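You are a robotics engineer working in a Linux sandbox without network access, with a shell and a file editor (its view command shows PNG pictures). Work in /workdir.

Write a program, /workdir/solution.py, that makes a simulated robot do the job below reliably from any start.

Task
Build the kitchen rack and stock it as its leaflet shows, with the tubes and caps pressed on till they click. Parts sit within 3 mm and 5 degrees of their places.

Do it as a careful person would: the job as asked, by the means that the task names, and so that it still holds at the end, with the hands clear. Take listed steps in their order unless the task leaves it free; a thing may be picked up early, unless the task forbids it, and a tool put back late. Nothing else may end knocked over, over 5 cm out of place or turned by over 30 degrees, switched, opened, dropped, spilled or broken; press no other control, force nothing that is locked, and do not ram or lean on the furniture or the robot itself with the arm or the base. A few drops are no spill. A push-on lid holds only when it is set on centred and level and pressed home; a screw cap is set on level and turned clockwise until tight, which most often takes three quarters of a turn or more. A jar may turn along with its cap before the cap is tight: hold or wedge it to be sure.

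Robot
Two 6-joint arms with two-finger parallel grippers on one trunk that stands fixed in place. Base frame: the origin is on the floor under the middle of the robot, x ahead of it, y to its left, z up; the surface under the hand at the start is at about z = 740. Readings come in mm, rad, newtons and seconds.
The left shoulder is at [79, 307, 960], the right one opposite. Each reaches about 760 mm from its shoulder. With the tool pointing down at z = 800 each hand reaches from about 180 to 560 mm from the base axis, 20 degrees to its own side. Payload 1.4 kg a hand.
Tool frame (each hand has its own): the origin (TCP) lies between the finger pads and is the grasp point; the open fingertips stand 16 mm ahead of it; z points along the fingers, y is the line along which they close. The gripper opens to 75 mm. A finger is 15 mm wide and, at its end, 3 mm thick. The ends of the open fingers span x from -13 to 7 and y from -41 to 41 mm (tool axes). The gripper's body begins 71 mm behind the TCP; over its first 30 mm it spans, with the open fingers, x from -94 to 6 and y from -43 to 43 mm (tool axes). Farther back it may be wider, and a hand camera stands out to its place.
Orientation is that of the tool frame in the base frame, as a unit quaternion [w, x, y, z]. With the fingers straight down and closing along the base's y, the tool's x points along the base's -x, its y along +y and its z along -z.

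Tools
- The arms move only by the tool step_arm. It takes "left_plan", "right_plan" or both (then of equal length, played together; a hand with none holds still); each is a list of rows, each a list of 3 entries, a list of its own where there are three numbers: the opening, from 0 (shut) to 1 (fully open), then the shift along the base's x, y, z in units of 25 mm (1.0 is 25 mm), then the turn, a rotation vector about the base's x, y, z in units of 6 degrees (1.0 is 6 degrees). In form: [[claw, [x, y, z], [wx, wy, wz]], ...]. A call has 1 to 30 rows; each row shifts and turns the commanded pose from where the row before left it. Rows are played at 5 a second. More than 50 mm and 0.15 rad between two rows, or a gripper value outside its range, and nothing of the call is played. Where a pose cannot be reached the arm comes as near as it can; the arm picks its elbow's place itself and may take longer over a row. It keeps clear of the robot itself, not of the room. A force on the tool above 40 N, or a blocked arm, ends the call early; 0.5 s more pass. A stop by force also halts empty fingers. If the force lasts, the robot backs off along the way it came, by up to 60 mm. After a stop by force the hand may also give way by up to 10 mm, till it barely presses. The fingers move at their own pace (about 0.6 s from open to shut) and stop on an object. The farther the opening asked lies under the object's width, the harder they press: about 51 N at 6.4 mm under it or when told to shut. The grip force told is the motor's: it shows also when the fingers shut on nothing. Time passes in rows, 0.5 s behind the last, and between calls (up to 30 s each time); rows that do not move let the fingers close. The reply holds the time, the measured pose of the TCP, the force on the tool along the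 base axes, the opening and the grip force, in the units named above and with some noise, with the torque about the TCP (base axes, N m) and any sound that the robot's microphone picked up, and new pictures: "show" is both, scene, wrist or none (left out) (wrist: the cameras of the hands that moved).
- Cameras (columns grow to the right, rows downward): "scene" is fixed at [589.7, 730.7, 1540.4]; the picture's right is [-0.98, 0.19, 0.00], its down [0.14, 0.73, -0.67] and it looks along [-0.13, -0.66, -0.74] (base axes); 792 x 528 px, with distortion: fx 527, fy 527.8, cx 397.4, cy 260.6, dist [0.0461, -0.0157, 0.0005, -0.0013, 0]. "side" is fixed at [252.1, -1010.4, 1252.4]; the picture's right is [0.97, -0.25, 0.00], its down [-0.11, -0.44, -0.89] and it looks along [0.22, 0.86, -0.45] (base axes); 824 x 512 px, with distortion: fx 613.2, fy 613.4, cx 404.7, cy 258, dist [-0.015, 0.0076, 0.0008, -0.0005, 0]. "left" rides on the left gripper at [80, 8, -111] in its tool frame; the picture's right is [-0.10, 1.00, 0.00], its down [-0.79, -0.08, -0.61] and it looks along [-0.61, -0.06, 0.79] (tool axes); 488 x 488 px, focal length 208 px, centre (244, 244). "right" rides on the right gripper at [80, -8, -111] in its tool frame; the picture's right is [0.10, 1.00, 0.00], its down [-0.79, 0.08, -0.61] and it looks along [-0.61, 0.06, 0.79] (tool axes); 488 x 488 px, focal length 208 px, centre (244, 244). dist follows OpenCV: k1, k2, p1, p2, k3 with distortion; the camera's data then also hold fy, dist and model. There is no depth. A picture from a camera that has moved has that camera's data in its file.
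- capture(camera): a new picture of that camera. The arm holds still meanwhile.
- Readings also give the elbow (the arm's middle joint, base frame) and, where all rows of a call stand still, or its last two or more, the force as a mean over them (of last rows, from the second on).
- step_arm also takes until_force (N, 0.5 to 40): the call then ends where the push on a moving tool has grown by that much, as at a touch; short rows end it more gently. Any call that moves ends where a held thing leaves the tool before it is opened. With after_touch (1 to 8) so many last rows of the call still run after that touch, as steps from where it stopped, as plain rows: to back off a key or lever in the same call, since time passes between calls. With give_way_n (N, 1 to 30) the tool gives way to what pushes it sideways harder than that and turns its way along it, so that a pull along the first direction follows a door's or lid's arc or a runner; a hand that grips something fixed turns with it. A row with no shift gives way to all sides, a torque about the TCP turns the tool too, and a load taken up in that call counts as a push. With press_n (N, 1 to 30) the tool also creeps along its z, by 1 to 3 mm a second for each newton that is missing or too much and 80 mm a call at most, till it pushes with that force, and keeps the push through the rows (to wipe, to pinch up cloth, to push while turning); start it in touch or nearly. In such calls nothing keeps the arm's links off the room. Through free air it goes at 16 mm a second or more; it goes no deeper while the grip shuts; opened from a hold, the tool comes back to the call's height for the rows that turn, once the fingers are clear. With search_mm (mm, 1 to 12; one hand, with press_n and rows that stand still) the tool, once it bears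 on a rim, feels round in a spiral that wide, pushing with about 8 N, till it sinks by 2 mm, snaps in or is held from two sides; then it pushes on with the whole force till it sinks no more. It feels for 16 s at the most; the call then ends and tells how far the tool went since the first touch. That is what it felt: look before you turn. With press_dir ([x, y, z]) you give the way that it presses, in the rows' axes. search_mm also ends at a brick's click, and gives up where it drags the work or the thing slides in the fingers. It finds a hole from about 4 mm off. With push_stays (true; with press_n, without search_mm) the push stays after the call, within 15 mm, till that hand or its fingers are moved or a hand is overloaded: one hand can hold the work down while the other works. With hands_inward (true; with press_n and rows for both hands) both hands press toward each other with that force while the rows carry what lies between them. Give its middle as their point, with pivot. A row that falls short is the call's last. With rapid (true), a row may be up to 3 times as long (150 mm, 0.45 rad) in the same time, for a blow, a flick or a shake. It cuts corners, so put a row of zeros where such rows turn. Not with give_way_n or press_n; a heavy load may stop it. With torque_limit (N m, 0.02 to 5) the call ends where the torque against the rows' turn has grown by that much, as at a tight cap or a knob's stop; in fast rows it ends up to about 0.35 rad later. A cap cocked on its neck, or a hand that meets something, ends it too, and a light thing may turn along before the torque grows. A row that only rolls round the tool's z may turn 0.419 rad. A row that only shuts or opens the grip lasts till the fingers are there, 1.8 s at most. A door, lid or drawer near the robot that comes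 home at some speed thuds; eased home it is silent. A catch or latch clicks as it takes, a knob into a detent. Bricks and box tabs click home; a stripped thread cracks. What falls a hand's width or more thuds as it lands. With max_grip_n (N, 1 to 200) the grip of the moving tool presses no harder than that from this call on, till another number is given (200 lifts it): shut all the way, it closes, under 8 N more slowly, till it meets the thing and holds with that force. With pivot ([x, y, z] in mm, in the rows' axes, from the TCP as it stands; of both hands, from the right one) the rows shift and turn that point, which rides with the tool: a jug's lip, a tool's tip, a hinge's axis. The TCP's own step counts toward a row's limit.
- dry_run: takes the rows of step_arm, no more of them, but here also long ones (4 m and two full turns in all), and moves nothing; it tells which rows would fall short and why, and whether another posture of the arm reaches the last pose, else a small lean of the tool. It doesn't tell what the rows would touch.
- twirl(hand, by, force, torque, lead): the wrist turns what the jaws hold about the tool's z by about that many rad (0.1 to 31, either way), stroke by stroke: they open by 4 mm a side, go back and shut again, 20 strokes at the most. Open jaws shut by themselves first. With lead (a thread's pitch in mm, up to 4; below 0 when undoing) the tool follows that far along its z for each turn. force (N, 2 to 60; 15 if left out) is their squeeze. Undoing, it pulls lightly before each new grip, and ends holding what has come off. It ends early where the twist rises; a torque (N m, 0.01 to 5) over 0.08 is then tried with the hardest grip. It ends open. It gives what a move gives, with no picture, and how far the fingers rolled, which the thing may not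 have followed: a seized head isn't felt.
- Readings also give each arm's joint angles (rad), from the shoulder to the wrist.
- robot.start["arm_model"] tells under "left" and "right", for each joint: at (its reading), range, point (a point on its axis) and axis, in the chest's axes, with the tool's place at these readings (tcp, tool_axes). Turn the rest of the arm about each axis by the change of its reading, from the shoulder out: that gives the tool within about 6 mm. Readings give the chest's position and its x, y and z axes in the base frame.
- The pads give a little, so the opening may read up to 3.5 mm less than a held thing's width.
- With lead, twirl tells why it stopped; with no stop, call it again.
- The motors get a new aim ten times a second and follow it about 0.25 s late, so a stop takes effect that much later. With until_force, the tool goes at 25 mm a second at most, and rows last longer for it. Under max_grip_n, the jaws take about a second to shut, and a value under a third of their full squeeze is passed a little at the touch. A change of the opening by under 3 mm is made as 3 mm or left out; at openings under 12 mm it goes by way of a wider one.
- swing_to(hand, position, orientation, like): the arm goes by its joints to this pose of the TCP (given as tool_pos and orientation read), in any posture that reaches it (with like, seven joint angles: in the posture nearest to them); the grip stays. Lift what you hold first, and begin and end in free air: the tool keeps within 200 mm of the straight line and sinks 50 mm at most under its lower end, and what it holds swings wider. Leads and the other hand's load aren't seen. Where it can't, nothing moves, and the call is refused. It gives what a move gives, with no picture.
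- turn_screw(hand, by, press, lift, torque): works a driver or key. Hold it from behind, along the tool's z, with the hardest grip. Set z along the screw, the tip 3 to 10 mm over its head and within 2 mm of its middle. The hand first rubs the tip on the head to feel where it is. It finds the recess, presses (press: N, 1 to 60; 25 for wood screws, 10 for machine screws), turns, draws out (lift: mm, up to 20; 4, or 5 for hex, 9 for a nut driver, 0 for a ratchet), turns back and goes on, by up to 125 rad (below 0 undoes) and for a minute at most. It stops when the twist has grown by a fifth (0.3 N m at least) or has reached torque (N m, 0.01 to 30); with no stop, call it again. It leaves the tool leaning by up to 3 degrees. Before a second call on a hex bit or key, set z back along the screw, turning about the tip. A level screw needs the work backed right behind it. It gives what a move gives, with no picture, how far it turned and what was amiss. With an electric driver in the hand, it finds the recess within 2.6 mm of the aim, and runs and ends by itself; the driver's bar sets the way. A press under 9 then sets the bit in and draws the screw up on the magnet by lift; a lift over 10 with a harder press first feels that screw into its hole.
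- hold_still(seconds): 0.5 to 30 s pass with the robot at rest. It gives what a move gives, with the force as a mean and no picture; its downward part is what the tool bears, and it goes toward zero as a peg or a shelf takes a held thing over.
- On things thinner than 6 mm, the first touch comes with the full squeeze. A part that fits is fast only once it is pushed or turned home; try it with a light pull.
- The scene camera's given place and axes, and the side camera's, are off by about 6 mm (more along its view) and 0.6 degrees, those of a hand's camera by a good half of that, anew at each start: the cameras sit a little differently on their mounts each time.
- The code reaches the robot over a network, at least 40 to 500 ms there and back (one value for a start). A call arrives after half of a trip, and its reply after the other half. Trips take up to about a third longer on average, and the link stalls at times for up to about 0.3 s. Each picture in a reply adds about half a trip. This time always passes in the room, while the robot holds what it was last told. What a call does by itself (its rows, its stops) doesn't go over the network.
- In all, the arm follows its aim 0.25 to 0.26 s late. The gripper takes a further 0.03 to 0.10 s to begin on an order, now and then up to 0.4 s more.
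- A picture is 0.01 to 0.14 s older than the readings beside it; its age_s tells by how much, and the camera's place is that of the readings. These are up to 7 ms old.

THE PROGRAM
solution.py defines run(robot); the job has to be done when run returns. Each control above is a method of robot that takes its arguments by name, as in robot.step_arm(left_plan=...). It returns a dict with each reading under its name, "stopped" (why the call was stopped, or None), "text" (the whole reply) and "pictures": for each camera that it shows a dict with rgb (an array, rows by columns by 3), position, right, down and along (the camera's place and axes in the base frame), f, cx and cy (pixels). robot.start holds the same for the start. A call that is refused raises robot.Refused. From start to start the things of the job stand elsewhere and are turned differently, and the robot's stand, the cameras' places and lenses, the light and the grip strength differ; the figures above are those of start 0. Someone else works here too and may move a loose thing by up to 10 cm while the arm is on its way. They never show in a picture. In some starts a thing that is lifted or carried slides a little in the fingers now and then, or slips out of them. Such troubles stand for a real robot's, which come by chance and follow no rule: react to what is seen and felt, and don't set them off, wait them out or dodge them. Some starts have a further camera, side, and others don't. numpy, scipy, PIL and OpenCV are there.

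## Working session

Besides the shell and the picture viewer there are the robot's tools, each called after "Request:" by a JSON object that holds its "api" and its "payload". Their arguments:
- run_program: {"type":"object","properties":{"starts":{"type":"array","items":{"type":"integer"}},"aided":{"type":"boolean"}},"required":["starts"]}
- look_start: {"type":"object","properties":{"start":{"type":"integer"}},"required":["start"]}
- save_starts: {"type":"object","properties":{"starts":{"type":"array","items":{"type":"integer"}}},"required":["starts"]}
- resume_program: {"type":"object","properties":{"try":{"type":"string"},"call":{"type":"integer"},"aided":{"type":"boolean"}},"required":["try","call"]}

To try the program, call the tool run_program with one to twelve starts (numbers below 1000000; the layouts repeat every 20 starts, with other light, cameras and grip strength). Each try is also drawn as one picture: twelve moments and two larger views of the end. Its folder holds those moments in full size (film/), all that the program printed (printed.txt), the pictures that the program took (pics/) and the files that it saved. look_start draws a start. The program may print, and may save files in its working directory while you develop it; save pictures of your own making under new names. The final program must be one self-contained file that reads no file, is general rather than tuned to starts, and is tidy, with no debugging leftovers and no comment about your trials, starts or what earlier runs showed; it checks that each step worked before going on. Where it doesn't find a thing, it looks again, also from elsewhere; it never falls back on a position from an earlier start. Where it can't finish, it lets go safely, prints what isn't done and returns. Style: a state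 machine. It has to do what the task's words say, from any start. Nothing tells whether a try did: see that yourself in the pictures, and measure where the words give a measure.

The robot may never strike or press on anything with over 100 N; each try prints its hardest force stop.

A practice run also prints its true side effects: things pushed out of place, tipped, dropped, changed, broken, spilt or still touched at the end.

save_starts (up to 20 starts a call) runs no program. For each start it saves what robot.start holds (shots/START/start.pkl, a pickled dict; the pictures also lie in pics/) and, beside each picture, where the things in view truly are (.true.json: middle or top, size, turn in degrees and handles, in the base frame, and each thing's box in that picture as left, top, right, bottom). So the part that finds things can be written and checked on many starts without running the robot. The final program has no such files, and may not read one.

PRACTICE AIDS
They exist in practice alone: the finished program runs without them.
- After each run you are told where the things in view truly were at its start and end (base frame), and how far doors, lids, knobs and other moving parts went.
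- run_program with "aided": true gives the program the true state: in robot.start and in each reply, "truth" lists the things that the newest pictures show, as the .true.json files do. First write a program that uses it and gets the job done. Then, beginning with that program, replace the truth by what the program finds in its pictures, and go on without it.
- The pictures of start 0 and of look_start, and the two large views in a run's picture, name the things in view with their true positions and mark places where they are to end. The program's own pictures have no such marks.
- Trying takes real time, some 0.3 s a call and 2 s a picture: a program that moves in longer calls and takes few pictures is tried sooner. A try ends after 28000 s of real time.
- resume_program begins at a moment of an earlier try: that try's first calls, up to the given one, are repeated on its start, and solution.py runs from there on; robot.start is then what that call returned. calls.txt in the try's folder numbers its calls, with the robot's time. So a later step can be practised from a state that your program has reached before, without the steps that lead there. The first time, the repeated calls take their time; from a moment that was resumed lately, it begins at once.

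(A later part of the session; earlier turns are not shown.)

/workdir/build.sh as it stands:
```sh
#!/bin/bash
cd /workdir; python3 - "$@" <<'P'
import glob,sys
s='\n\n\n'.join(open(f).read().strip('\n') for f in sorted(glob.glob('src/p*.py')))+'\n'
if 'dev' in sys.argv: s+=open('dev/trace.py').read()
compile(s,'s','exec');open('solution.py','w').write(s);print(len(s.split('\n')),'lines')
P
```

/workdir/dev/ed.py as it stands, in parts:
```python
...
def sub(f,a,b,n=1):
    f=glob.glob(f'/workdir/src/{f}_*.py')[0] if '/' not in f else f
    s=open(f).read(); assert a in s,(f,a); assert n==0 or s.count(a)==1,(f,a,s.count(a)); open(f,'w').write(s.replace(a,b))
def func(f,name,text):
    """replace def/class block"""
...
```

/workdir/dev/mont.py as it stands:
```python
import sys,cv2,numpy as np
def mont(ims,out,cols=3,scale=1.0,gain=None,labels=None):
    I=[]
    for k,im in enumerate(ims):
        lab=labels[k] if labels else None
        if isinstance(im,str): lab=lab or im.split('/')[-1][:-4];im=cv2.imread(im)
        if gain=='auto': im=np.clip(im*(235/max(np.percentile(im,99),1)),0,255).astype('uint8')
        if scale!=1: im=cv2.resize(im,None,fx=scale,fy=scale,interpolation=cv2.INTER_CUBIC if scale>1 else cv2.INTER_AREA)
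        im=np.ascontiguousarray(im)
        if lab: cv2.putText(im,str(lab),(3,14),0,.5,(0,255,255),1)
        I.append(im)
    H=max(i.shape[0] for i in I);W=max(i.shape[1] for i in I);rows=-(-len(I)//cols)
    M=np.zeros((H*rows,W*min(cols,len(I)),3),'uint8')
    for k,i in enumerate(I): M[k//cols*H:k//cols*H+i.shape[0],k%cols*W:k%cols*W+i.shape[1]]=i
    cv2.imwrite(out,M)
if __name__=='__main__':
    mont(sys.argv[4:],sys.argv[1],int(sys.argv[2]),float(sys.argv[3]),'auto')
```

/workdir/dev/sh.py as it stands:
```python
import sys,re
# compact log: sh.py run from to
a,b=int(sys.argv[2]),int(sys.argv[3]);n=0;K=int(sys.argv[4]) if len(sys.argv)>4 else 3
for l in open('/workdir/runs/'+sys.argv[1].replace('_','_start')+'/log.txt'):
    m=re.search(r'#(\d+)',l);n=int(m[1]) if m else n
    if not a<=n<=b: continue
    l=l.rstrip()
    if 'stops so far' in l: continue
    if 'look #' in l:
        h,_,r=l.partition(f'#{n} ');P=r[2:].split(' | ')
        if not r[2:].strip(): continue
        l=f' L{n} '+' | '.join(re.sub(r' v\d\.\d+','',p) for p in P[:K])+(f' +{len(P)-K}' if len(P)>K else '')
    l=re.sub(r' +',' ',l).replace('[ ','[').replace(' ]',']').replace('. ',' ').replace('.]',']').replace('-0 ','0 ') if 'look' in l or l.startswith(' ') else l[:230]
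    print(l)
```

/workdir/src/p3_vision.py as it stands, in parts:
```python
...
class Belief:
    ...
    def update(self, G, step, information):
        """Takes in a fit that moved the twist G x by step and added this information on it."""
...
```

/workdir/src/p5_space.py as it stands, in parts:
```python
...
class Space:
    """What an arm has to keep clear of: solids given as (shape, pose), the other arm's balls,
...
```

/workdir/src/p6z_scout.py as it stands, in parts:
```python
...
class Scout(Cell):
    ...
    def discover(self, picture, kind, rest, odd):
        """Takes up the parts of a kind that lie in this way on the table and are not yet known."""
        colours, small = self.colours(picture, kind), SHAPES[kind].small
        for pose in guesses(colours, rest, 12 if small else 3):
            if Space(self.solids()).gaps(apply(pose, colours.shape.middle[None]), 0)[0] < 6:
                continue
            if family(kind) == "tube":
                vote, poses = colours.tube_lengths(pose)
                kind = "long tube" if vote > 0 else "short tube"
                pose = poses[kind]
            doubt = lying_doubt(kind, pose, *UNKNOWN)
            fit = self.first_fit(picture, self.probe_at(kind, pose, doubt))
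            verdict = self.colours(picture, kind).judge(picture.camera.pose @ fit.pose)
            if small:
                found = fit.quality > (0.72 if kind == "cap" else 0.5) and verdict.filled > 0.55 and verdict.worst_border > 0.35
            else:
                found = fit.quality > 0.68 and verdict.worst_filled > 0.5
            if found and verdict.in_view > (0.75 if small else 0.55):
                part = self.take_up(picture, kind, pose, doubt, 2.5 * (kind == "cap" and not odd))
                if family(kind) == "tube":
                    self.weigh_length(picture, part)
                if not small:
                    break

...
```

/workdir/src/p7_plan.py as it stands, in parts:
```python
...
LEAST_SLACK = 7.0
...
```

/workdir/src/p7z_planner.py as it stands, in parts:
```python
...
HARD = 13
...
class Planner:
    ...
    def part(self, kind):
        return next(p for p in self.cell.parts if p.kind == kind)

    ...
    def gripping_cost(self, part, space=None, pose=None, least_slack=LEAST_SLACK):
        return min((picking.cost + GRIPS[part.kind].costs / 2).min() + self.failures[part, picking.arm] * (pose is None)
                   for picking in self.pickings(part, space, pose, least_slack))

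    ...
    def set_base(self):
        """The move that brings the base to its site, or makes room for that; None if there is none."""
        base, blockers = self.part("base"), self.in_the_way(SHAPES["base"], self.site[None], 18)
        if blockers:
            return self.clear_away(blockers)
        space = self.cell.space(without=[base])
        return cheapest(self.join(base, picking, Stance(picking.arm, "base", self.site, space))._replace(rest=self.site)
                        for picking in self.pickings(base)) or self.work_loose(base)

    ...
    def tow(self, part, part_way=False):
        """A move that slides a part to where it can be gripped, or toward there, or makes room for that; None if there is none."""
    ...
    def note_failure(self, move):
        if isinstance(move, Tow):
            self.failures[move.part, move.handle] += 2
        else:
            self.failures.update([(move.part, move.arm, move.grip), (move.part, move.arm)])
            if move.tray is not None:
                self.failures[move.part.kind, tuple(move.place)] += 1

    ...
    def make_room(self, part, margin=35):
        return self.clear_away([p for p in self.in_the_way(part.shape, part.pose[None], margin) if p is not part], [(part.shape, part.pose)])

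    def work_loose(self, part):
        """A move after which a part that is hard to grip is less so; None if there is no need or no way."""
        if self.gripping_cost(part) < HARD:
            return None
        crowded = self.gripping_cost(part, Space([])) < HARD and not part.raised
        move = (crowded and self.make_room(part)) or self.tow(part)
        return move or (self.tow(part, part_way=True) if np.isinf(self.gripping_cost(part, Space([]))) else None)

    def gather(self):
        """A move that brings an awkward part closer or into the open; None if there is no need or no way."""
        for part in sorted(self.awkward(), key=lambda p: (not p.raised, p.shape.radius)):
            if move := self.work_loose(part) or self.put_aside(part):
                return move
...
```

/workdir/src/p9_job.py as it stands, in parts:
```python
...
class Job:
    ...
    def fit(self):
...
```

```bash
cd /workdir/dev; cat ed.py; cat d70.py; cat sim1.py; sed -n 1,188p ../src/p3z_finding.py
```

```text
import glob
def sub(f,a,b,n=1):
    f=glob.glob(f'/workdir/src/{f}_*.py')[0] if '/' not in f else f
    s=open(f).read(); assert a in s,(f,a); assert n==0 or s.count(a)==1,(f,a,s.count(a)); open(f,'w').write(s.replace(a,b))
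def func(f,name,text):
    """replace def/class block"""
    import re
    f=glob.glob(f'/workdir/src/{f}_*.py')[0];L=open(f).read().split('\n')
    I=[i for i,l in enumerate(L) if re.match(rf'\s*(def|class) {name}\b',l)];assert len(I)==1,(name,I);i=I[0];ind=len(L[i])-len(L[i].lstrip());j=i+1
    while j<len(L) and (not L[j].strip() or len(L[j])-len(L[j].lstrip())>ind): j+=1
    while not L[j-1].strip(): j-=1
    if not text.strip():
        while L[i-1].strip().startswith('@'): i-=1
        while not L[i-1].strip(): i-=1
    L[i:j]=text.strip('\n').split('\n') if text.strip() else [];open(f,'w').write('\n'.join(L))
from snap import *
run='032_70';m=np.array([380,532,751.])
for n in (4,38,56,74,92,243):
    c,p=snap(run,n);kind='short tube'
    for q in sorted(c.loose,key=lambda p:(not p.sure,-p.shape.radius)): c.review(p,q)
    col=c.colours(p,kind);G=list(guesses(col,ways_to_lie(kind)[0],12))
    print(n,c.lacking(),len(G),[(g[:2,3].round().tolist()) for g in G][:12])
    for pose in G:
        if norm(pose[:3,3]-m)<60:
            vote,poses=col.tube_lengths(pose);k='long tube' if vote>0 else 'short tube';pose=poses[k]
            fit=c.first_fit(p,c.probe_at(k,pose,lying_doubt(k,pose,*UNKNOWN)));v=c.colours(p,k).judge(p.camera.pose@fit.pose)
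            print('   ',k,round(vote,2),round(fit.quality,2),v)
from sim0 import *
def sim(s,seed):
    c=world(s);P=Planner(c);t=time.time();out=[f'{s}/{seed}:'];rng=np.random.default_rng(seed);n=0;when=rng.integers(0,14) if seed else -1;bad=0
    while P.next_step() and n<45:
        m=P.next_move();n+=1
        if m is None:
            out.append('NONE:'+P.next_step()[0]);bad+=1
            if bad>2: break
            continue
        if n==1: out.append(f'site {P.site[:2,3]} {heading(P.site[:3,0])/DEG:.0f}')
        if isinstance(m,Tow):
            H=m.part.pose@m.hook;out.append(f'TOW{m.part.kind[:2]}{m.arm.name[0].upper()}(t{np.degrees(np.arccos(-H[2,2])):.0f} sl{m.arm.joints(H)[1]:.0f} l{norm(m.way):.0f})');m.part.local=m.swept[-1];continue
        if n-1==when:
            for _ in range(200):
                a=rng.uniform(0,6.3);p=m.part;T=moved(p.pose,rng.uniform(60,100)*np.array([np.cos(a),np.sin(a),0]))
                if clearance(c.space(without=[p]),p.shape,T)>8 and on_grid(c.to_edge,T[None,:3,3])[0]>p.shape.radius and apply(T,p.shape.corners)[:,0].min()>210: p.local=T;out.append(f'*{p.kind[:2]}{T[:2,3].round()}');break
            continue
        if m.tray is None: m.part.local=m.rest;out.append(f'>{m.part.kind[:2]}{m.arm.name[0].upper()}{m.cost:.0f}')
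        else: m.part.local=shift(*m.place);m.part.parent=m.tray;h=(m.goal@m.turn@GRIPS[m.part.kind].poses[m.grip]@m.arm.camera.local)[2,3]-m.goal[2,3]-m.part.shape.low[2];out.append(f'{m.arm.name[0].upper()}{m.cost+m.goal[0,3]/100:.0f}'+(f'(h{h:.0f})' if h<25 and clicks(m.part.kind) else ''))
    cv2.imwrite(f'/tmp/sim{s:02d}.png',plot(c,s=s))
    print(*out,'OK' if not P.next_step() else 'FAILED',f'{time.time()-t:.0f}s',flush=True)
seed=int(sys.argv[1])
for s in map(int,sys.argv[2:]): sim(s,seed and seed+s)
# ---------------------------------------------------------------- finding parts

GRID_STEP = 8
TABLE_GRID = np.mgrid[184:1000:GRID_STEP, -760:820:GRID_STEP, TABLE_Z:TABLE_Z + 1][..., 0].transpose(1, 2, 0)


def family(kind):
    return kind.split()[-1]


def on_table(kind, turn):
    """The pose in which a part that is turned in this way rests on the table, over the origin."""
    lowest = -BASE_PADS if kind == "base" else apply(turn, SHAPES[kind].corners)[:, 2].min()
    return shift(z=TABLE_Z - lowest) @ turn


def ways_to_lie(kind):
    """Poses in which a part can rest, the usual one first."""
    upright, on_its_side = frame(), spin(1, np.pi / 2)
    turns = {"tube": (on_its_side, upright), "cap": (upright, on_its_side)}.get(family(kind), (upright,))
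    return [on_table(kind, turn) for turn in turns]


def lying_doubt(kind, pose, across, turn, rise=0.2, tilt=0.05):
    """Doubt in the pose of a part at rest; a round part's turn about its axis is of no account."""
    up = np.abs(pose[2, :3]) > 0.7
    turns = np.where(up, turn, tilt) * (1, 1, 0.001 if SHAPES[kind].small else 1)
    return np.r_[np.where(up, rise, across), turns * DEG]


class Terrain:
    """The heights at which a falling part would meet the table or one of the solids, around a place."""

    STEP, REACH = 2.5, 250

    def __init__(self, solids, shape, place):
        self.shape, self.place = shape, place * (1, 1, 0)
        span = slice(-self.REACH, self.REACH + 1, self.STEP)
        sky = self.place + 1e5 * Z
        rays = unit(np.mgrid[span, span, 0:1].reshape(3, -1).T + self.place + TABLE_Z * Z - sky)
        depth = np.min([solid.depth(apply(inverse(pose), sky[None])[0], rays @ pose[:3, :3]) for solid, pose in solids], 0, initial=1e6)
        heights = np.maximum(sky[2] + depth * rays[:, 2], TABLE_Z).reshape(int(len(rays) ** 0.5), -1)
        self.heights = cv2.dilate(heights, np.ones((3, 3) if shape.small else (7, 7), np.uint8))

    def height(self, places):
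        at = np.clip(((places - self.place)[..., :2] + self.REACH) / self.STEP + 0.5, 0, len(self.heights) - 1).astype(int)
        return self.heights[at[..., 0], at[..., 1]]

    def lower(self, poses):
        """The poses, raised or lowered till the part touches."""
        balls = apply(poses, self.shape.balls[:, :3])
        return moved(poses, Z * (self.height(balls) + self.shape.balls[:, 3] - balls[..., 2]).max(-1, keepdims=True))


Verdict = collections.namedtuple("Verdict", "filled worst_filled worst_border in_view")


class Colours:
    """Rates poses of one kind of part in a picture: its colours should fill it, and the table's or any others surround it."""

    def __init__(self, picture, kind, covered, anywhere=False):
        self.picture, self.shape, self.to_camera = picture, SHAPES[kind], inverse(picture.camera.pose)
        own, chief = picture.likeness(self.shape.colours), picture.likeness(self.shape.colours[:1])
        if family(kind) == "tube":
            own = np.maximum(np.minimum(1 - picture.wood, 1.5 * own ** 0.25), picture.dark)
        self.layers = np.dstack([own, 1 - own if anywhere else picture.wood, np.ones_like(own), chief]) * ~covered[..., None]
        self.body = self.shape.corners.copy()
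        if family(kind) in ("base", "shelf"):
            self.body[:, 2] = np.clip(self.body[:, 2], 0, TRAY_RIM)
        low, high = self.body.min(0), self.body.max(0)
        self.middle, self.half = (low + high) / 2, (high - low) / 2
        self.core = self.middle + np.random.default_rng(0).uniform(-1, 1, (50, 3)) * (self.half - 3)
        corners = block(*zip(low - 3, high + 3)).points
        self.shell = np.vstack([line(p, q, int(norm(q - p) / norm(self.half) * 5) + 1)[0]
                                for p, q in itertools.combinations(corners, 2) if np.count_nonzero(p - q) == 1])

    def rate(self, poses):
        """A quick rating of many poses, with the part taken as a block."""
        poses = self.to_camera @ poses
        core, shell = (self.picture.lookup(self.layers, apply(poses, points)) for points in (self.core, self.shell))
        eye = inverse(poses)[..., None, :3, 3]
        t = (self.middle + np.array([-1, 1])[:, None, None, None] * self.half - eye) / (self.shell - eye + 1e-9)
        beside = t.min(0).max(-1) > t.max(0).min(-1)
        core, shell = core.mean(-2), (shell * beside[..., None]).sum(-2) / (beside.sum(-1, keepdims=True) + 1e-9)
        filled, bordered = core[:, 0] / (core[:, 2] + 0.02), shell[:, 1] / (shell[:, 2] + 0.02)
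        return (filled - 0.2) * bordered * np.minimum((core[:, 2] + shell[:, 2]) / 1.4, 1) * np.minimum(core[:, 3] * 5, 1)

    def outline(self, points):
        """The corners of the pixels' hull, for points given in the camera's axes."""
        return cv2.convexHull(np.float32(self.picture.project(points)))[:, 0].astype(float)

    def judge(self, pose):
        """How well the part's true outline at this pose agrees with the colours."""
        picture, points = self.picture, apply(self.to_camera @ pose, self.body)
        outline = self.outline(points)
        ahead = np.roll(outline, -1, 0) - outline
        way = np.r_[0, np.cumsum(norm(ahead))]
        at = np.linspace(0, way[-1], 120, endpoint=False)
        edge = np.minimum(np.searchsorted(way, at, "right"), len(ahead)) - 1
        along = unit(ahead[edge])
        rim, out = outline[edge] + along * (at - way[edge])[:, None], along[:, ::-1] * (1, -1)
        inside = rim.mean(0) + (rim - 1.5 * out - rim.mean(0)) * np.array([1, 0.85, 0.6, 0.3])[:, None, None]
        uv = np.concatenate([inside, rim + out * np.array([2.5, 4])[:, None, None]])
        values = picture.sample(self.layers, uv) * ((uv > 0) & (uv < picture.size - 1)).all(-1, keepdims=True)
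        core, shell = values[:4].mean(0), values[4:].mean(0)
        sides = np.maximum(out @ around(8)[:, :2].T, 0).T ** 4
        return Verdict(core[:, 0].mean() / (core[:, 2].mean() + 0.02), ((sides @ core[:, 0] + 0.5) / (sides @ core[:, 2] + 0.5)).min(),
                       ((sides @ shell[:, 1] + 0.5) / (sides @ shell[:, 2] + 0.5)).min(), core[:, 2].mean() * (points[:, 2].min() > 15))

    def tube_lengths(self, pose):
        """For a tube on this pose's axis: from -1 (short) to 1 (long), and the best pose for each kind."""
        gain, found, sums = self.layers[..., 0] - 0.33 * self.layers[..., 2], {}, []
        for kind in ("long tube", "short tube"):
            poses, rated = pose @ shift(z=np.arange(-20, 21, 2.0)), []
            for each in poses:
                mask = np.zeros(gain.shape, np.uint8)
                cv2.fillConvexPoly(mask, np.int32(16 * self.outline(apply(self.to_camera @ each, SHAPES[kind].corners))), 1, shift=4)
                rated.append((gain[mask > 0].sum(), np.count_nonzero(mask)))
            rated = np.array(rated)
            best = (rated[:, 0] - 0.001 * rated[:, 1] * np.abs(np.arange(-10, 11))).argmax()
            found[kind] = poses[best]
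            sums.append(rated[best])
        more_gain, more_area = sums[0] - sums[1]
        return np.clip(more_gain / (0.33 * max(more_area, 20)), -1, 1), found

    def promising(self, places):
        """Which of these places for the part's middle are worth a try."""
        local, size = apply(self.to_camera, places), (1 + int(self.shape.radius / 70)) ** 2
        tint = self.picture.lookup(cv2.blur(self.layers, (3 * size,) * 2), local)
        near_ground = self.picture.lookup(cv2.blur(self.layers[..., 1], (40 * size,) * 2), local)
        return (tint[:, 0] > 0.4) & (tint[:, 3] > 0.15) & (near_ground > 0.1) & (norm(local) < 620)


class Contours:
    """Rates poses of a tube in a picture by edges alone, since steel takes on the colours of a tray that it lies in."""

    def __init__(self, picture, kind, covered):
        self.picture, self.shape, self.to_camera = picture, SHAPES[kind], inverse(picture.camera.pose)
        self.field = picture.edge_field(self.shape.colours, 1.2, 0.03)[..., 2:] * ~covered[..., None]
        points, steps, _, crease = self.shape.edges(1e4 * X)
        shows = (points[:, 2] > self.shape.low[2]) | ((points[:, 0] > 0) & ~crease)
        self.points, self.steps = points[shows], steps[shows]

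    def promising(self, places):
        local = apply(self.to_camera, places)
        return self.picture.pixels(local, 10)[1] & (norm(local) < 450)

    def rate(self, poses):
        poses = self.to_camera @ poses
        middle = poses[:, :3, 3]
        z = poses[:, :3, 2] * -np.sign((poses[:, :3, 2] * middle).sum(-1, keepdims=True))
        y = unit(np.cross(middle, z))
        facing = frame(np.stack([np.cross(y, z), y, z], -1), middle)
        at = apply(facing, self.points)
        along = self.picture.project(apply(facing, self.points + self.steps)) - self.picture.project(at)
        (tx, ty), (xx, xy, yy) = np.moveaxis(unit(along), -1, 0), np.moveaxis(self.picture.lookup(self.field, at), -1, 0)
        return np.average((xx - yy) * (ty * ty - tx * tx) - 4 * xy * tx * ty, -1, np.minimum(norm(along), 1.5) + 1e-6)


def guesses(rater, rest, most, terrain=None, lean=0.0):
    """The likeliest poses of a part that lies in this way, best first; on a terrain it may lean by about so much."""
    shape, rng = rater.shape, np.random.default_rng(0)
    middle, step = apply(rest, shape.middle[None])[0], 1 + int(shape.radius / 70)
    scatter = np.array([4 * step, 4 * step, 0.12, lean, lean * (not shape.small)])

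    def posed(places):
        x, y, turn, pitch, roll = places.T
        poses = shift(x, y, middle[2]) @ spin(2, turn) @ spin(1, pitch) @ spin(0, roll) @ moved(rest, -middle)
        return terrain.lower(poses) if terrain else poses

    seeds = np.pad(TABLE_GRID[::step, ::step, :2].reshape(-1, 2), ((0, 0), (0, 3)))
    if terrain:
        seeds = seeds[norm(seeds[:, :2] - terrain.place[:2]) < terrain.REACH - shape.radius / 2]
    seeds = seeds[rater.promising(apply(posed(seeds), shape.middle[None])[:, 0])]
    turns = np.arange(1 if shape.small and abs(rest[2, 2]) > 0.5 else 12) * np.pi / 12
    places = (seeds[:, None] + turns[:, None] * np.eye(5)[2]).reshape(-1, 5)
    if terrain:
        places = np.vstack([places + rng.normal(size=places.shape) * scatter * (0.6, 0.6, 0.6, 1, 1) for _ in range(4)])
    rating, found = np.concatenate([rater.rate(posed(p)) for p in np.array_split(places, len(places) // 1000 + 1)]), []
    while len(found) < most and rating.max(initial=0) > 0.12:
        best = places[rating.argmax()]
        rating[norm(places[:, :2] - best[:2]) < min(0.6 * shape.radius, 25 if terrain else np.inf)] = 0
        for width in np.repeat((1, 0.7, 0.4, 0.25), 3 if terrain else 1):
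            tries = np.vstack([best, best + rng.normal(size=(100, 5)) * scatter * width])
            rated = rater.rate(posed(tries))
            best = tries[rated.argmax()]
        found.append((rated.max(), posed(best[None])[0]))
    return [pose for _, pose in sorted(found, key=lambda guess: -guess[0])]
```

```bash
cd /workdir/dev; cat trace.py snap.py ov.py tr.sh ev.sh; ./tr.sh 032 | cut -c1-200 | head -70
```

```text
# ================= DEV TRACE
import sys,os,pickle,time,traceback,io
np.set_printoptions(precision=1,suppress=True,linewidth=220)
_NAME={'base':'rack base','beige shelf':'rack shelf','orange shelf':'rack shelf','cap':'corner cap','blue box':'food bag box','pink box':'glove box','yellow box':'baking paper box'}
class _Spy:
    def __init__(s,r): s.r=r;s.start=s.last=r.start;s.Refused=r.Refused;s.n=0;s.npic=0
    def __getattr__(s,k):
        f=getattr(s.r,k)
        def g(**kw):
            s.n+=1;r=f(**kw)
            if k=='dry_run':
                if 'fall short' in r['text']: print(f'   ?? #{s.n} dry',r['text'][:200])
                return r
            s.last=r
            x=' / '.join(l for l in r['text'].split('\n') if not l.startswith(('left_','right_','chest','t:','left joints','right joints','truth','heard','stops so far')) and l.strip())[:300]
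            if x: print(f'   ?? #{s.n}',x)
            if r.get('stopped') or r.get('heard'): print(f'   !! #{s.n} t{r["t"]}',r.get('stopped') or '',r.get('heard') or '')
            return r
        return g
def _truth(c,t):
    mid=apply(t.pose,t.shape.middle[None])[0]
    T=[x for x in c.robot.last.get('truth',[]) if x['name']==_NAME.get(t.kind,t.kind)]
    x=min(T,key=lambda x:norm(np.array(x['centre'])-mid),default=None)
    if x is None or norm(x['centre']-mid)>120: return ''
    return f"T{(x['centre']-mid).round().astype(int)}"+(f"y{(x['yaw']-heading(t.pose[:3,0])/DEG+90)%180-90:.0f}" if t.shape.radius>60 else '')+f"t{x['tilt']}/{np.degrees(np.arccos(np.clip(t.pose[2,2],-1,1))):.0f}"
_S=dict(fits=[],pic=None,c=None)
def _flush():
    pic,F,c=_S['pic'],_S['fits'],_S['c']
    if pic is None: return
    rgb=pic.rgb;im=cv2.resize(np.clip((rgb[...,::-1]/max(np.percentile(rgb,99),1))**.8*240,0,255).astype('uint8'),None,fx=2,fy=2,interpolation=cv2.INTER_CUBIC)
    for f in F:
        if not len(f.outline.points): continue
        uv=f.outline.pixels(f.pose);met=getattr(f,'met',np.zeros(len(uv)))
        if len(met)!=len(uv): met=np.zeros(len(uv))
        for u,b,m in zip(uv,f.outline.border,met): cv2.circle(im,tuple(np.int32(np.clip((u+.5)*2-.5,-99,2000)*16)),15,((0,255,0) if b else (255,255,0)) if m>.4 else (0,0,255),-1,cv2.LINE_AA,4)
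    cv2.imwrite(f'v{pic.n:04d}.jpg',im,[cv2.IMWRITE_JPEG_QUALITY,85])
    txt=[f"{f.kind[:8]}{'' if f.acc else ' NO'} q{f.quality:.2f} n{f.count:.0f} s{f.surprise:.1f}{getattr(f,'v','')} {f.step[:3]}{np.degrees(f.step[3:])} {f.tr}" for f in F if f.count and f.kind!='probe']
    if _S.get('state') in('look_around','find_parts'): txt=[t.split(' [')[0] for t in txt if ' NO' in t]
    print(f'  look #{pic.n} {pic.camera.kind[0]}',' | '.join(txt));_S['pic']=None;_S['fits']=[]
def _patch():
    fi,fa,pi,pl=Fit.__init__,Fit.accept,Cell.picture,Cell.play
    def init(s,picture,thing,*a,**k):
        fi(s,picture,thing,*a,**k);s.acc=False;s.kind=thing.kind;s.tr=_truth(_S['c'],thing) if _S['c'] and thing.kind in SHAPES else ''
        if picture is _S['pic'] and thing.kind!='probe': _S['fits'].append(s)
    def acc(s):
        fa(s);s.acc=True;s.tr=_truth(_S['c'],s.thing) if _S['c'] and s.thing.kind in SHAPES else ''
    def pic(s,reply,camera):
        _flush()
        with open(f's{s.robot.n:04d}.pkl','wb') as o: _P(o).dump((s,camera,{k:v for k,v in reply.items() if k!='pictures'},{k:v for k,v in reply['pictures'][camera.kind].items() if k!='rgb'},cv2.imencode('.png',reply['pictures'][camera.kind]['rgb'])[1],getattr(_S.get('job'),'move',None)))
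        p=pi(s,reply,camera);p.n=s.robot.n;_S.update(pic=p,c=s);return p
    def play(s,arm,commands=(),*a,**k):
        _flush();r=pl(s,arm,commands,*a,**k)
        if _S.get('state') in('fit','tow') or 'claw' in k:
            m=_S['job'].move;miss=''
            if arm.held is not None and hasattr(m,'turn'):
                G=s.over(m,0)@m.part.local;miss=f'miss {(m.part.pose-G)[:3,3]} {np.degrees(twist_of(m.part.pose@inverse(G))[3:])}'
            print(f"    #{s.robot.n} t{r['t']} {miss} lead {(arm.command-arm.reading)[:3,3]} F{arm.force} w{arm.opening} g{r[arm.name+'_grasp_force']}")
        return r
    Fit.__init__,Fit.accept,Cell.picture,Cell.play=init,acc,pic,play
    ju=Colours.judge
    def judge(s,pose):
        v=ju(s,pose)
        if _S['fits'] and _S['fits'][-1].outline.shape is s.shape and not hasattr(_S['fits'][-1],'v'): _S['fits'][-1].v=f' f{v.filled:.2f} v{v.in_view:.2f}'
        return v
    Colours.judge=judge
    st=Job.step
    def step(s,state):
        _flush();_S.update(state=state.__name__,job=s,c=s.cell);R=s.robot
        if state.__name__ in('choose','take','bring','fit','tow','find_parts','recover','finish','release','check'): _save(s,state.__name__,f'ck{R.n:04d}_{state.__name__}.pkl')
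        m=s.move;d=''
        if state.__name__=='take':
            P=m.part.pose@m.hold;Q=m.goal@m.turn@GRIPS[m.part.kind].poses[m.grip]
            d=f"{m.part.kind} {m.arm.name} cost {m.cost:.1f} from {m.part.place} to {m.goal[:3,3]} {m.tray.kind if m.tray else 'table'} grip {m.grip} at {GRIPS[m.part.kind].points[m.grip]} open {m.opening}/{m.release} z {P[:3,2].round(2).tolist()} -> z {Q[:3,2].round(2).tolist()} x {Q[:3,0].round(2).tolist()} slack {m.arm.joints(P)[1]:.0f} {m.arm.joints(Q)[1]:.0f}"
        if state.__name__=='tow': d=f"{m.part.kind} {m.arm.name} {m.part.place} way {m.way} z {(m.part.pose@m.hook)[:3,2].round(2).tolist()}"
        print(f"== #{R.n} t{R.last['t']} {state.__name__} {d}")
        r=st(s,state);_flush();return r
    Job.step=step
class _P(pickle.Pickler):
    def persistent_id(s,o):
        if isinstance(o,_Spy): return 'robot'
        if isinstance(o,Shape):
            for k,v in SHAPES.items():
                if v is o: return 'S'+k
        if isinstance(o,type) and globals().get(o.__name__) is o and o.__module__==Job.__module__: return 'C'+o.__name__
def _save(job,state,f):
    with open(f,'wb') as o: _P(o).dump((job,state,job.cell.robot.n))
def _load(f,robot):
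    class U(pickle.Unpickler):
        def persistent_load(s,p): return robot if p=='robot' else SHAPES[p[1:]] if p[0]=='S' else globals()[p[1:]]
    return U(open(f,'rb')).load()
def run(robot):
    out=sys.stdout;sys.stdout=open('log.txt','w',buffering=1);R=_Spy(robot);_patch();t0=time.process_time()
    try:
        if robot.start['t']>1:
            job,state,R.n=_load(open('/workdir/dev/resume.txt').read().strip(),R)
            for a in job.cell.arms: a.read(robot.start)
            state=getattr(job,state)
            while state is not None: state=job.step(state)
        else: Job(R).run()
    except BaseException: traceback.print_exc(file=sys.stdout)
    _flush();print('END t',R.last['t'],'calls',R.n,'cpu',round(time.process_time()-t0))
    L=open('log.txt').read().split('\n');print('\n'.join([l[:150] for l in L if l and l[0] not in ' ='][-8:]),file=out)
from core import *
import core,types
class _Dummy: pass
def _load(f):
    class U(pickle.Unpickler):
        def persistent_load(s,p): return None if p=='robot' else SHAPES[p[1:]] if p[0]=='S' else getattr(core,p[1:])
    return U(open(f,'rb')).load()
def rdir(run): return '/workdir/runs/'+run.replace('_','_start')
@functools.cache
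def colours(run):
    o={}
    for n in snaps(run)[1::-1]:
        c,p=snap(run,n,dict(left=USUAL_TABLE,right=USUAL_TABLE));o[p.camera.kind]=p.true_table_colour(p.camera.parent.fingers)
    return o
def snap(run,n,tc=None):
    c,cam,reply,data,png,move=_load(f'{rdir(run)}/s{n:04d}.pkl');data['rgb']=cv2.imdecode(png,1);reply['pictures']={cam.kind:data}
    c.reply,c.move=reply,move;upgrade(c)
    if tc or int(run[:3])<30: c.table_colours=tc or colours(run)
    return c,c.picture(reply,cam)
def upgrade(c):
    if not hasattr(c,'unsafe'):
        c.unsafe=[];c.lost={}
        if not hasattr(c.belief,'things'): c.belief.things=[*c.parts,c.probe]+[t for a in c.arms for t in (a.fingers,a.camera)]
        for p in c.parts:
            if not hasattr(p,'evidence'): p.evidence=-3 if p.kind=='short tube' else 3
def snaps(run): return sorted(int(f[-8:-4]) for f in glob.glob(rdir(run)+'/s[0-9]*.pkl'))
def ck(run,name): return _load(glob.glob(f'{rdir(run)}/ck{name}*.pkl')[0])
COL={'base':(60,160,60),'beige shelf':(170,200,210),'orange shelf':(40,130,240),'cap':(0,120,0),'blue box':(220,120,40),'pink box':(200,120,240),'yellow box':(0,210,230),'long tube':(60,60,60),'short tube':(140,140,140)}
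def topmap(c,s='',sc=2.5):
    W,H=int(1600/sc),int(950/sc);im=np.full((H,W,3),255,'uint8');px=lambda p:np.int32(np.c_[(800-p[:,1])/sc,(1000-p[:,0])/sc])
    if getattr(c,'to_edge',None) is not None:
        G=TABLE_GRID.reshape(-1,3)
        for u,e,f in zip(px(G),c.to_edge.ravel(),c.to_unseen.ravel()):
            if e==0: cv2.circle(im,tuple(map(int,u)),2,(170,170,255) if f<0 else (225,225,225),-1)
    for t in c.parts: cv2.fillConvexPoly(im,cv2.convexHull(px(apply(t.pose,t.shape.corners))),COL[t.kind])
    for y in (300,-300): cv2.circle(im,tuple(map(int,px(np.array([[60,y,0]]))[0])),int(600/sc),(200,200,200),1)
    cv2.putText(im,str(s),(5,20),0,.6,(0,0,0));cv2.rectangle(im,(0,0),(W-1,H-1),(0,0,0));return im
def start_of(run):
    import json
    o,_=snap(run,0);pics={}
    for k in('left','right'):
        d=json.load(open(f'{rdir(run)}/pics/000_{k}.json'));d['rgb']=cv2.imread(f'{rdir(run)}/pics/000_{k}.png')[...,::-1];pics[k]=d
    class R: start=dict(o.reply,pictures=pics)
    return R
from snap import *
from lab import truth,kind_of
import time,os
MODE=os.environ.get('M','rc');PERT=float(os.environ.get('P',0));SEED=int(os.environ.get('S',0))
for run in sys.argv[1:]:
    t0=time.process_time();N=snaps(run)[1:9];c=Scout(start_of(run));Q=[];lost=[];lo=c.lose;c.lose=lambda p:(lost.append(p.kind),lo(p))
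    if 'r' in MODE and int(run[:3])<=30: N=N[:4]+N[:3:-1]
    rng=np.random.default_rng(SEED+int(run[4:]))
    for a in c.arms: c.belief.x[a.offsets]+=rng.normal(size=6)*np.array([1,1,1,2,2,2])*DEG*PERT
    for n in N:
        o,p=snap(run,n)
        for a in c.arms: a.read(o.reply)
        a=c.arms[p.camera.kind=='right'];p=c.picture(o.reply,a.camera);c.measure(p,a.fingers);first=c.best_matches(p) if 'c' in MODE else ();Q.append(len(first));c.scan(p,first=first)
    T=[t for t in o.reply['truth'] if kind_of(t)];E=[];T=[t for n in N for t in snap(run,n)[0].reply['truth'] if kind_of(t)]
    for p in c.parts:
        d=min((np.array(t['centre'])-p.middle for t in T if family(kind_of(t))==family(p.kind)),key=norm,default=np.ones(3)*99)
        if norm(d)<45: E.append(d[:2])
    E=np.array(E);x=c.belief.x
    print(run,[k[:6] for k in c.lacking()],len(E),len(c.parts),'mean',E.mean(0).round(),'sd',E.std(0).round(1),x[c.arms[0].footing][:3].round(),*Q,'lost',len(lost),f'{time.process_time()-t0:.0f}s',flush=True)
#!/bin/bash
# troubles of a batch
for d in /workdir/runs/$1_start*; do echo "--- ${d##*start}: $(awk '{ if (match($0,/#[0-9]+/)) n=substr($0,RSTART,RLENGTH) } /^[a-z_]+: /{printf "%s %s; ", n, $0} /!! .*stopped/{s=$0; sub(/.*hand\): /,"",s); printf "%s [%s]; ", n, substr(s,1,12) substr(s,42,6)} /Traceback/{printf "CRASH "}' $d/log.txt | sed 's/things have moved around the/moved/g')"; done
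#!/bin/bash
# events: ev.sh 026_21 [from to]
grep -v 'stops so far\|^  look\|^    #\|== .* \(choose\|bring\|fit\|release\|recover\|find_parts\) $' /workdir/runs/${1/_/_start}/log.txt | awk -v a=${2:-0} -v b=${3:-99999} '{ if (match($0,/#[0-9]+/)) n=substr($0,RSTART+1,RLENGTH-1)+0; if (n>=a && n<=b) print }' | sed -E 's/ +/ /g; s/ t[0-9.]+//; s/ at \[.*(open [0-9./]+).*slack/ \1 sl/; s/\.[0-9]+//g; s/\[ /[/g; s/\.? ?\]/]/g; s/^== //; s/ take / /; s/\. / /g' | grep -v '^ !! #[0-9]* snap$' | cut -c1-150 | head -${4:-45}
--- 61: #52 take: moved long tube; #157 take: moved long tube; 
--- 63: #621 release: the pink box is off its place; #887 choose: no way to bring a yellow box; #893 choose: no way to bring a yellow box; #897 choose: no way to bring a yellow box; #901 choose: no wa
--- 64: #21 take: moved cap; #452 take: moved short tube; 
--- 67: 
--- 68: #54 [the held thied pos]; #54 bring: the base slipped out; #92 take: moved short tube; #343 [the held thied pos]; #343 bring: the blue box slipped out; #362 choose: not found: blue box; 
--- 69: 
--- 70: #216 take: the yellow box is out of reach; #303 [the force on 40 N ]; #303 take: the left arm was stopped on its way; #305 [the force on 40 N ]; #348 take: the yellow box is out of reach; #352
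--- 71: 
--- 72: #491 take: moved short tube; #790 [the force on 41 N ]; #803 fit: the rack is not where it stood; #851 take: the grip on the cap failed; #870 [the force on 46 N ]; #870 take: the left hand met
--- 74: #536 take: moved pink box; 
--- 75: #360 take: moved blue box; 
--- 76: #605 fit: the short tube does not go home; #625 [the force on 49 N ]; #625 take: the right hand met something; #693 [the arm was s now ]; #693 fit: the right hand met something; #777 take: mov
```

```bash
cd /workdir/dev; cat core.py | head -20; python3 - <<E
from ed import *
sub('p6z','''            if small:
                found = fit.quality > (0.72 if kind == "cap" else 0.5) and verdict.filled > 0.55 and verdict.worst_border > 0.35
''','''            if small:
                stands_out = verdict.worst_border > 0.35 or (kind != "cap" and fit.quality > 0.75 and verdict.worst_border > 0.08)
                found = fit.quality > (0.72 if kind == "cap" else 0.5) and verdict.filled > 0.55 and stands_out
''')
E
cd ..; ./build.sh dev; cd dev; ./ev.sh 032_70 0 480 70
```

```text
import glob
for _f in sorted(glob.glob('/workdir/src/p*.py')):
    exec(compile(open(_f).read(),_f,'exec'),globals())
import pickle,sys
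sys.path.insert(0,'/workdir/dev')
from mont import mont
np.set_printoptions(precision=2,suppress=True,linewidth=170)
def bright(rgb): return np.clip((rgb[...,::-1]/max(np.percentile(rgb,99),1))**.8*240,0,255).astype('uint8')
def draw(pic,fits,sc=3,crop=True,pad=12):
    im=cv2.resize(bright(pic.rgb),None,fx=sc,fy=sc,interpolation=cv2.INTER_CUBIC);U=[]
    for F in fits:
        if not len(F.outline.points): continue
        uv=F.outline.pixels(F.pose);U.append(uv);met=getattr(F,'met',np.zeros(len(uv)))
        if len(met)!=len(uv): met=np.zeros(len(uv))
        for u,b,m in zip(uv,F.outline.border,met): cv2.circle(im,tuple(np.int32(((u+.5)*sc-.5)*16)),15,((0,255,0) if b else (255,255,0)) if m>.4 else (0,0,255),-1,cv2.LINE_AA,4)
    if crop and U:
        U=np.vstack(U);a=np.int32(np.maximum(U.min(0)-pad,0)*sc);b=np.int32((U.max(0)+pad)*sc);im=im[a[1]:b[1],a[0]:b[0]]
    return np.ascontiguousarray(im)
2645 lines
#0 look_around 
#92 short tube left cost 7 from [443 -27 751] to [344 512 750] table grip 12 open 40/40 sl 59 182
#111 base left cost 0 from [528 142 742] to [400 -80 743] table grip 45 open 20/20 sl 160 37
#131 short tube left cost 11 from [599 -52 751] to [512 176 750] table grip 15 open 40/40 sl 50 186
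#151 pink box right cost 5 from [258 -80 739] to [368 -472 740] table grip 3 open 75/75 sl 49 82
#171 tow yellow box left [688 127 739] way [-48 -12 0] z [0, -0, -0]
#181 long tube left cost -4 from [399 191 750] to [440 29 803] base grip 14 open 40/40 sl 144 66
#216 yellow box left cost 24 from [647 114 739] to [368 272 740] table grip 22 open 75/75 sl 9 41
take: the yellow box is out of reach
#301 yellow box left cost 29 from [646 117 739] to [368 272 740] table grip 22 open 75/75 sl 8 41
 ?? #303 stopped in row 9 (left hand): the force on the tool passed its limit at 40 N (the readings are from after the stop); the commanded pose is no
 !! #303 stopped in row 9 (left hand): the force on the tool passed its limit at 40 N (the readings are from after the stop); the commanded pose is no
take: the left arm was stopped on its way
 ?? #305 stopped in row 2 (left hand): the force on the tool passed its limit at 40 N (the readings are from after the stop); the commanded pose is no
 !! #305 stopped in row 2 (left hand): the force on the tool passed its limit at 40 N (the readings are from after the stop); the commanded pose is no
#348 yellow box left cost 25 from [647 117 739] to [368 272 740] table grip 21 open 75/75 sl 8 47
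take: the yellow box is out of reach
 ?? #352 stopped in row 4 (left hand): the force on the tool passed its limit at 40 N (the readings are from after the stop); the commanded pose is no
 !! #352 stopped in row 4 (left hand): the force on the tool passed its limit at 40 N (the readings are from after the stop); the commanded pose is no
#356 tow yellow box left [661 116 739] way [-29 -5 0] z [0, -0, -0]
#366 long tube left cost -3 from [473 336 750] to [478 -156 803] base grip 0 open 40/40 sl 25 37
#406 long tube left cost -3 from [369 402 751] to [330 10 803] base grip 14 open 40/40 sl 64 105
#444 long tube left cost -1 from [367 549 750] to [367 -178 803] base grip 8 open 40/40 sl 82 65
#477 blue box left cost -3 from [499 526 740] to [404 -73 747] base grip 12 open 75/75 sl 60 58
release: the blue box is off its place
```

```bash
cd /workdir/dev; python3 - <<E
from ed import *
func('p7z','work_loose','''
    def work_loose(self, part):
        """A move after which a part that is hard to grip is less so; None if there is no need or no way.

        A grip near full stretch is put up with only after some tows."""
        slack = max(LEAST_SLACK, 16 - 3 * self.failures[part])
        if self.gripping_cost(part, least_slack=slack) < HARD:
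            return None
        crowded = self.gripping_cost(part, Space([]), least_slack=slack) < HARD and not part.raised
        move = (crowded and self.make_room(part)) or self.tow(part)
        return move or (self.tow(part, part_way=True) if np.isinf(self.gripping_cost(part, Space([]))) else None)
''')
sub('p7z','''            self.failures[move.part, move.handle] += 2
''','''            self.failures.update({(move.part, move.handle): 2, move.part: 1})
''')
E
export OMP_NUM_THREADS=1; (timeout 570 python3 sim1.py 0 0 1 2 3 4 5 6 7 8 9 > /tmp/a.txt 2>&1 &  timeout 570 python3 sim1.py 0 10 11 12 13 14 15 16 17 18 19 > /tmp/b.txt 2>&1; wait); cat /tmp/a.txt /tmp/b.txt | cut -c1-260
```

```text
0/0: site [340. 140.] 90 >loL5 >loR12 >baL1 >shR8 >shR10 TOWyeR(t50 sl29 l80) >blL12 L1(h23) L3 R3 L6 L1 L2 R1(h24) R1 R4(h24) R9(h2) R2 R8 L3 R3 L3 R3 R3 OK 13s
1/0: site [370.  90.] 0 >shR8 >shL6 >loL7 >baL1 TOWyeL(t50 sl47 l80) L2 L3 L4 L5 L1 L2 L1 L2 R1 R2 R2 R2 L3 L3 R3 R3 L3 OK 14s
2/0: site [410.   0.] 90 >shR6 >shR8 >baR1 >caR9 TOWyeL(t50 sl33 l80) L1 L1 L1 L9 L1 L3 R1 R1 R3 R2 R2 R3 R3 L3 R3 L3 L3 OK 14s
3/0: site [340. -40.] 80 >shL5 >shR5 >baL1 >orR11 TOWyeL(t65 sl20 l260) L1 L1 L1 L8 L2 L4 R2 R1 L2 R3(h19) R2 R2 L3 R3 L3 L3 R3 OK 12s
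4/0: site [370. -50.] 0 >caR5 >shL9 >shL13 >baR1 >loL11 TOWyeR(t40 sl25 l80) L1(h25) R1 L1 L1(h25) L1 L2 R1 L2 L2 R2 R2 R2 R3 L3 R3 R3 R2 OK 14s
5/0: site [350.   0.] 0 >shR4 >shR7 >loR6 >baL1 TOWcaR(t50 sl42 l30) >caL14 >piR8 TOWyeL(t50 sl44 l80) L1 R2 L1 L2 L1 L2 R1 R1 R3(h18) R1 R2 R3 L3 R3 L3 L3 L4 OK 16s
6/0: site [370.  70.] 0 >piR6 >baL1 TOWyeL(t50 sl34 l80) L1 L1(h24) L1 L3 L1 L2 R2 R1 R3 R10 R2 R3 L3 L3 R3 L3 L3 OK 14s
7/0: site [370.  50.] 0 >shR8 >loR8 >baL1 >shR9 TOWyeL(t50 sl37 l110) L1 R1(h24) L2 L6 L1 L2 R2 R1 R2 R9(h2) R2 R2 R3 L3 R3 L3 L2 OK 14s
8/0: site [370.  20.] 0 >caL6 >shR7 >baL1 >shL11 >shR11 TOWyeL(t40 sl31 l80) >yeR16 >blL9 L1 L3 L3 >beL14 >loL18 L1 L1 L2 R2 L2 R5 R9 R2 R2 R3 L3 L3 L3 R1 OK 18s
9/0: site [380. -10.] 80 >caR7 >piR6 >baL1 TOWyeL(t40 sl23 l50) L1 R2 L2 L1 L1 L2 R1 L2 R1 R1 R2 R2 L3 R3 L3 R3 L4 OK 14s
10/0: site [ 340. -140.] 90 >shR4 >piR5 >baR1 >shR6 TOWyeL(t50 sl49 l50) L1 R1 L1 L3 L2 L4 R1 R1 L1 R3 R2 R2 R3 L3 L3 R6 L3 OK 12s
11/0: site [370.  80.] 0 >caL5 >shR13 >loR8 >baL1 TOWpiR(t50 sl111 l30) TOWyeL(t50 sl39 l80) L1 R2(h22) L1 L11 L1 L3 R2 R1 R2 R9(h11) R3 R10 L3 L3 L3 R3 L2 OK 15s
12/0: site [370. -40.] 0 >loL5 >baR1 >piR6 TOWyeL(t50 sl20 l80) TOWorR(t40 sl65 l30) L1 >beL14 L3 L1 L3 L2 L2 R1 L2 R1 R5 R2 R2 R3 L3 R3 L3 L7 OK 14s
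13/0: site [370.  70.] 0 >loL4 >baL1 >shR26 TOWyeL(t50 sl41 l80) L1 L1 L1 L3 L1 L2 L2 R2 R1 R5 R2 R3 R3 L3 R3 R6 L4 OK 12s
14/0: site [350. -60.] 80 >loR4 >piR8 >baL1 >shR19 TOWyeR(t50 sl21 l110) L1 R1 L1 R1(h24) L1 L2 R1 R1 R1 R4 R2 R2 L3 R3 L3 L6(h25) R2 OK 13s
15/0: site [450. -60.] 90 >shR6 >baL1 >loR9 >piR6 TOWyeR(t50 sl39 l80) >yeR13 L1 R1 L1 R3(h25) L1 L2 R1 R2 L6 R11 R2 R3 R3 L3 R3 R5 R1 OK 17s
16/0: site [370. -20.] 0 >caR6 >caR6 >shR7 >baL1 >blL7 >beL12 >beL11 >beL11 >beL11 >beL11 >beL11 >beL11 >beL11 >beL11 >beL11 >beL11 >beL11 >beL11 >beL11 >beL11 >beL11 >beL11 >beL11 >beL11 >beL11 >beL11 >beL11 >beL11 >beL11 >beL11 >beL11 >beL11 >beL11 >beL11 >b
17/0: site [390.   0.] 80 >shR5 >baL1 >caL8 TOWyeL(t50 sl34 l80) L1 L2 L1 L2 L1 L2 R1 R3 R1 R2 R2 R2 L3 L3 L3 L4 L3 OK 14s
18/0: site [370. -10.] 0 >shR6 >loL7 >baR1 TOWyeR(t50 sl22 l80) L1 L2 L1 L5(h22) L1 L2 R1 R2 R1 R3 R2 R2 L3 R3 L3 R3 R5 OK 14s
19/0: site [340.  80.] 90 >shR7 >loL5 >baL1 >caL6 TOWyeL(t50 sl43 l80) L1 L1 L1 L1 L1 L4 R1 R1 R2 R4 R2 R2 L3 L3 L3 L3 L3 OK 12s
```

```bash
cd /workdir/dev; cat f.sh; ./f.sh 032_70 477 512 | cut -c1-330 | head -60
```

```text
#!/bin/bash
python3 /workdir/dev/sh.py $1 $2 $3 ${4:-2} | sed -E 's/ t[0-9.]+ / /; s/ w[0-9.]+ g[0-9.]+//; s/ s[0-9.]+ \[[^]]*\]\[[^]]*\]//g; s/ lead \[[^]]*\]//' | cut -c1-${5:-170}
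 L477 long tub q0.73 n47
== #477 choose
== #477 take blue box left cost -3.8 from [499.4 526.1 740.1] to [404.9 -73.3 747.2] base grip 12 at [ 0.  0. 36.] open 75.0/75.0 z [-0.14, 0.4, -0.91] -> z [0.08, -0.41,
 L481 beige sh NO q0.96 n39 s3.0 f0.06 [-3.5 -0.4 1.8][-0.3 0 -0.6] | blue box q0.88 n68 s0.6 f0.76 [-1.7 -0.9 -0][-0.1 0 -0] +2
 L483 beige sh NO q0.92 n40 s2.5 f0.06 [-2.6 0.8 0.7][-0.3 -0.1 -0.5] | blue box q0.94 n83 s2.1 f0.76 [0.9 0.9 -0.8][0.2 -0.2 0.2] +1
 #485 F[-4.5 -1.3 1.5]
 L487 blue box q0.94 n76
== #487 bring
 L490 blue box NO q0.48 n76 | blue box q0.96 n78 +6
 L493 blue box q0.95 n78 | base q0.92 n43 +2
 L496 blue box q0.96 n78 | base q0.94 n41 +2
== #497 fit
 #498 miss [0.3 -0.5 4.9] [0 -0.1 -0.1] F[-0.2 0.6 1.3]
 #499 miss [0.7 -0.8 1.2] [0 -0.1 -0.1] F[-1.9 2.1 0.7]
== #499 release
 #500 miss [3 -3.2 3] [-0.2 -0.5 -0.1] F[-5 5.4 0.7]
release: the blue box is off its place
 L502 base q0.89 n45 | long tub q0.90 n32 +4
== #502 recover
== #504 find_parts
== #504 choose
== #504 take blue box left cost 5.1 from [407.  -73.  747.3] to [416. 368. 740.] table grip 15 at [ 0.  0. 36.] open 75.0/75.0 z [0.11, -0.56, -0.82] -> z [0.56, 0.11, -0
 L506 blue box q0.96 n68 s0.4 f0.76 [-0.9 0.8 0.7][0.1 -0.1 0.2]
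 L508 blue box q0.94 n69 s1.0 f0.82 [0.7 -0.2 -0.6][0 -0.1 -0.1]
 #511 F[-1.1 1 2]
```

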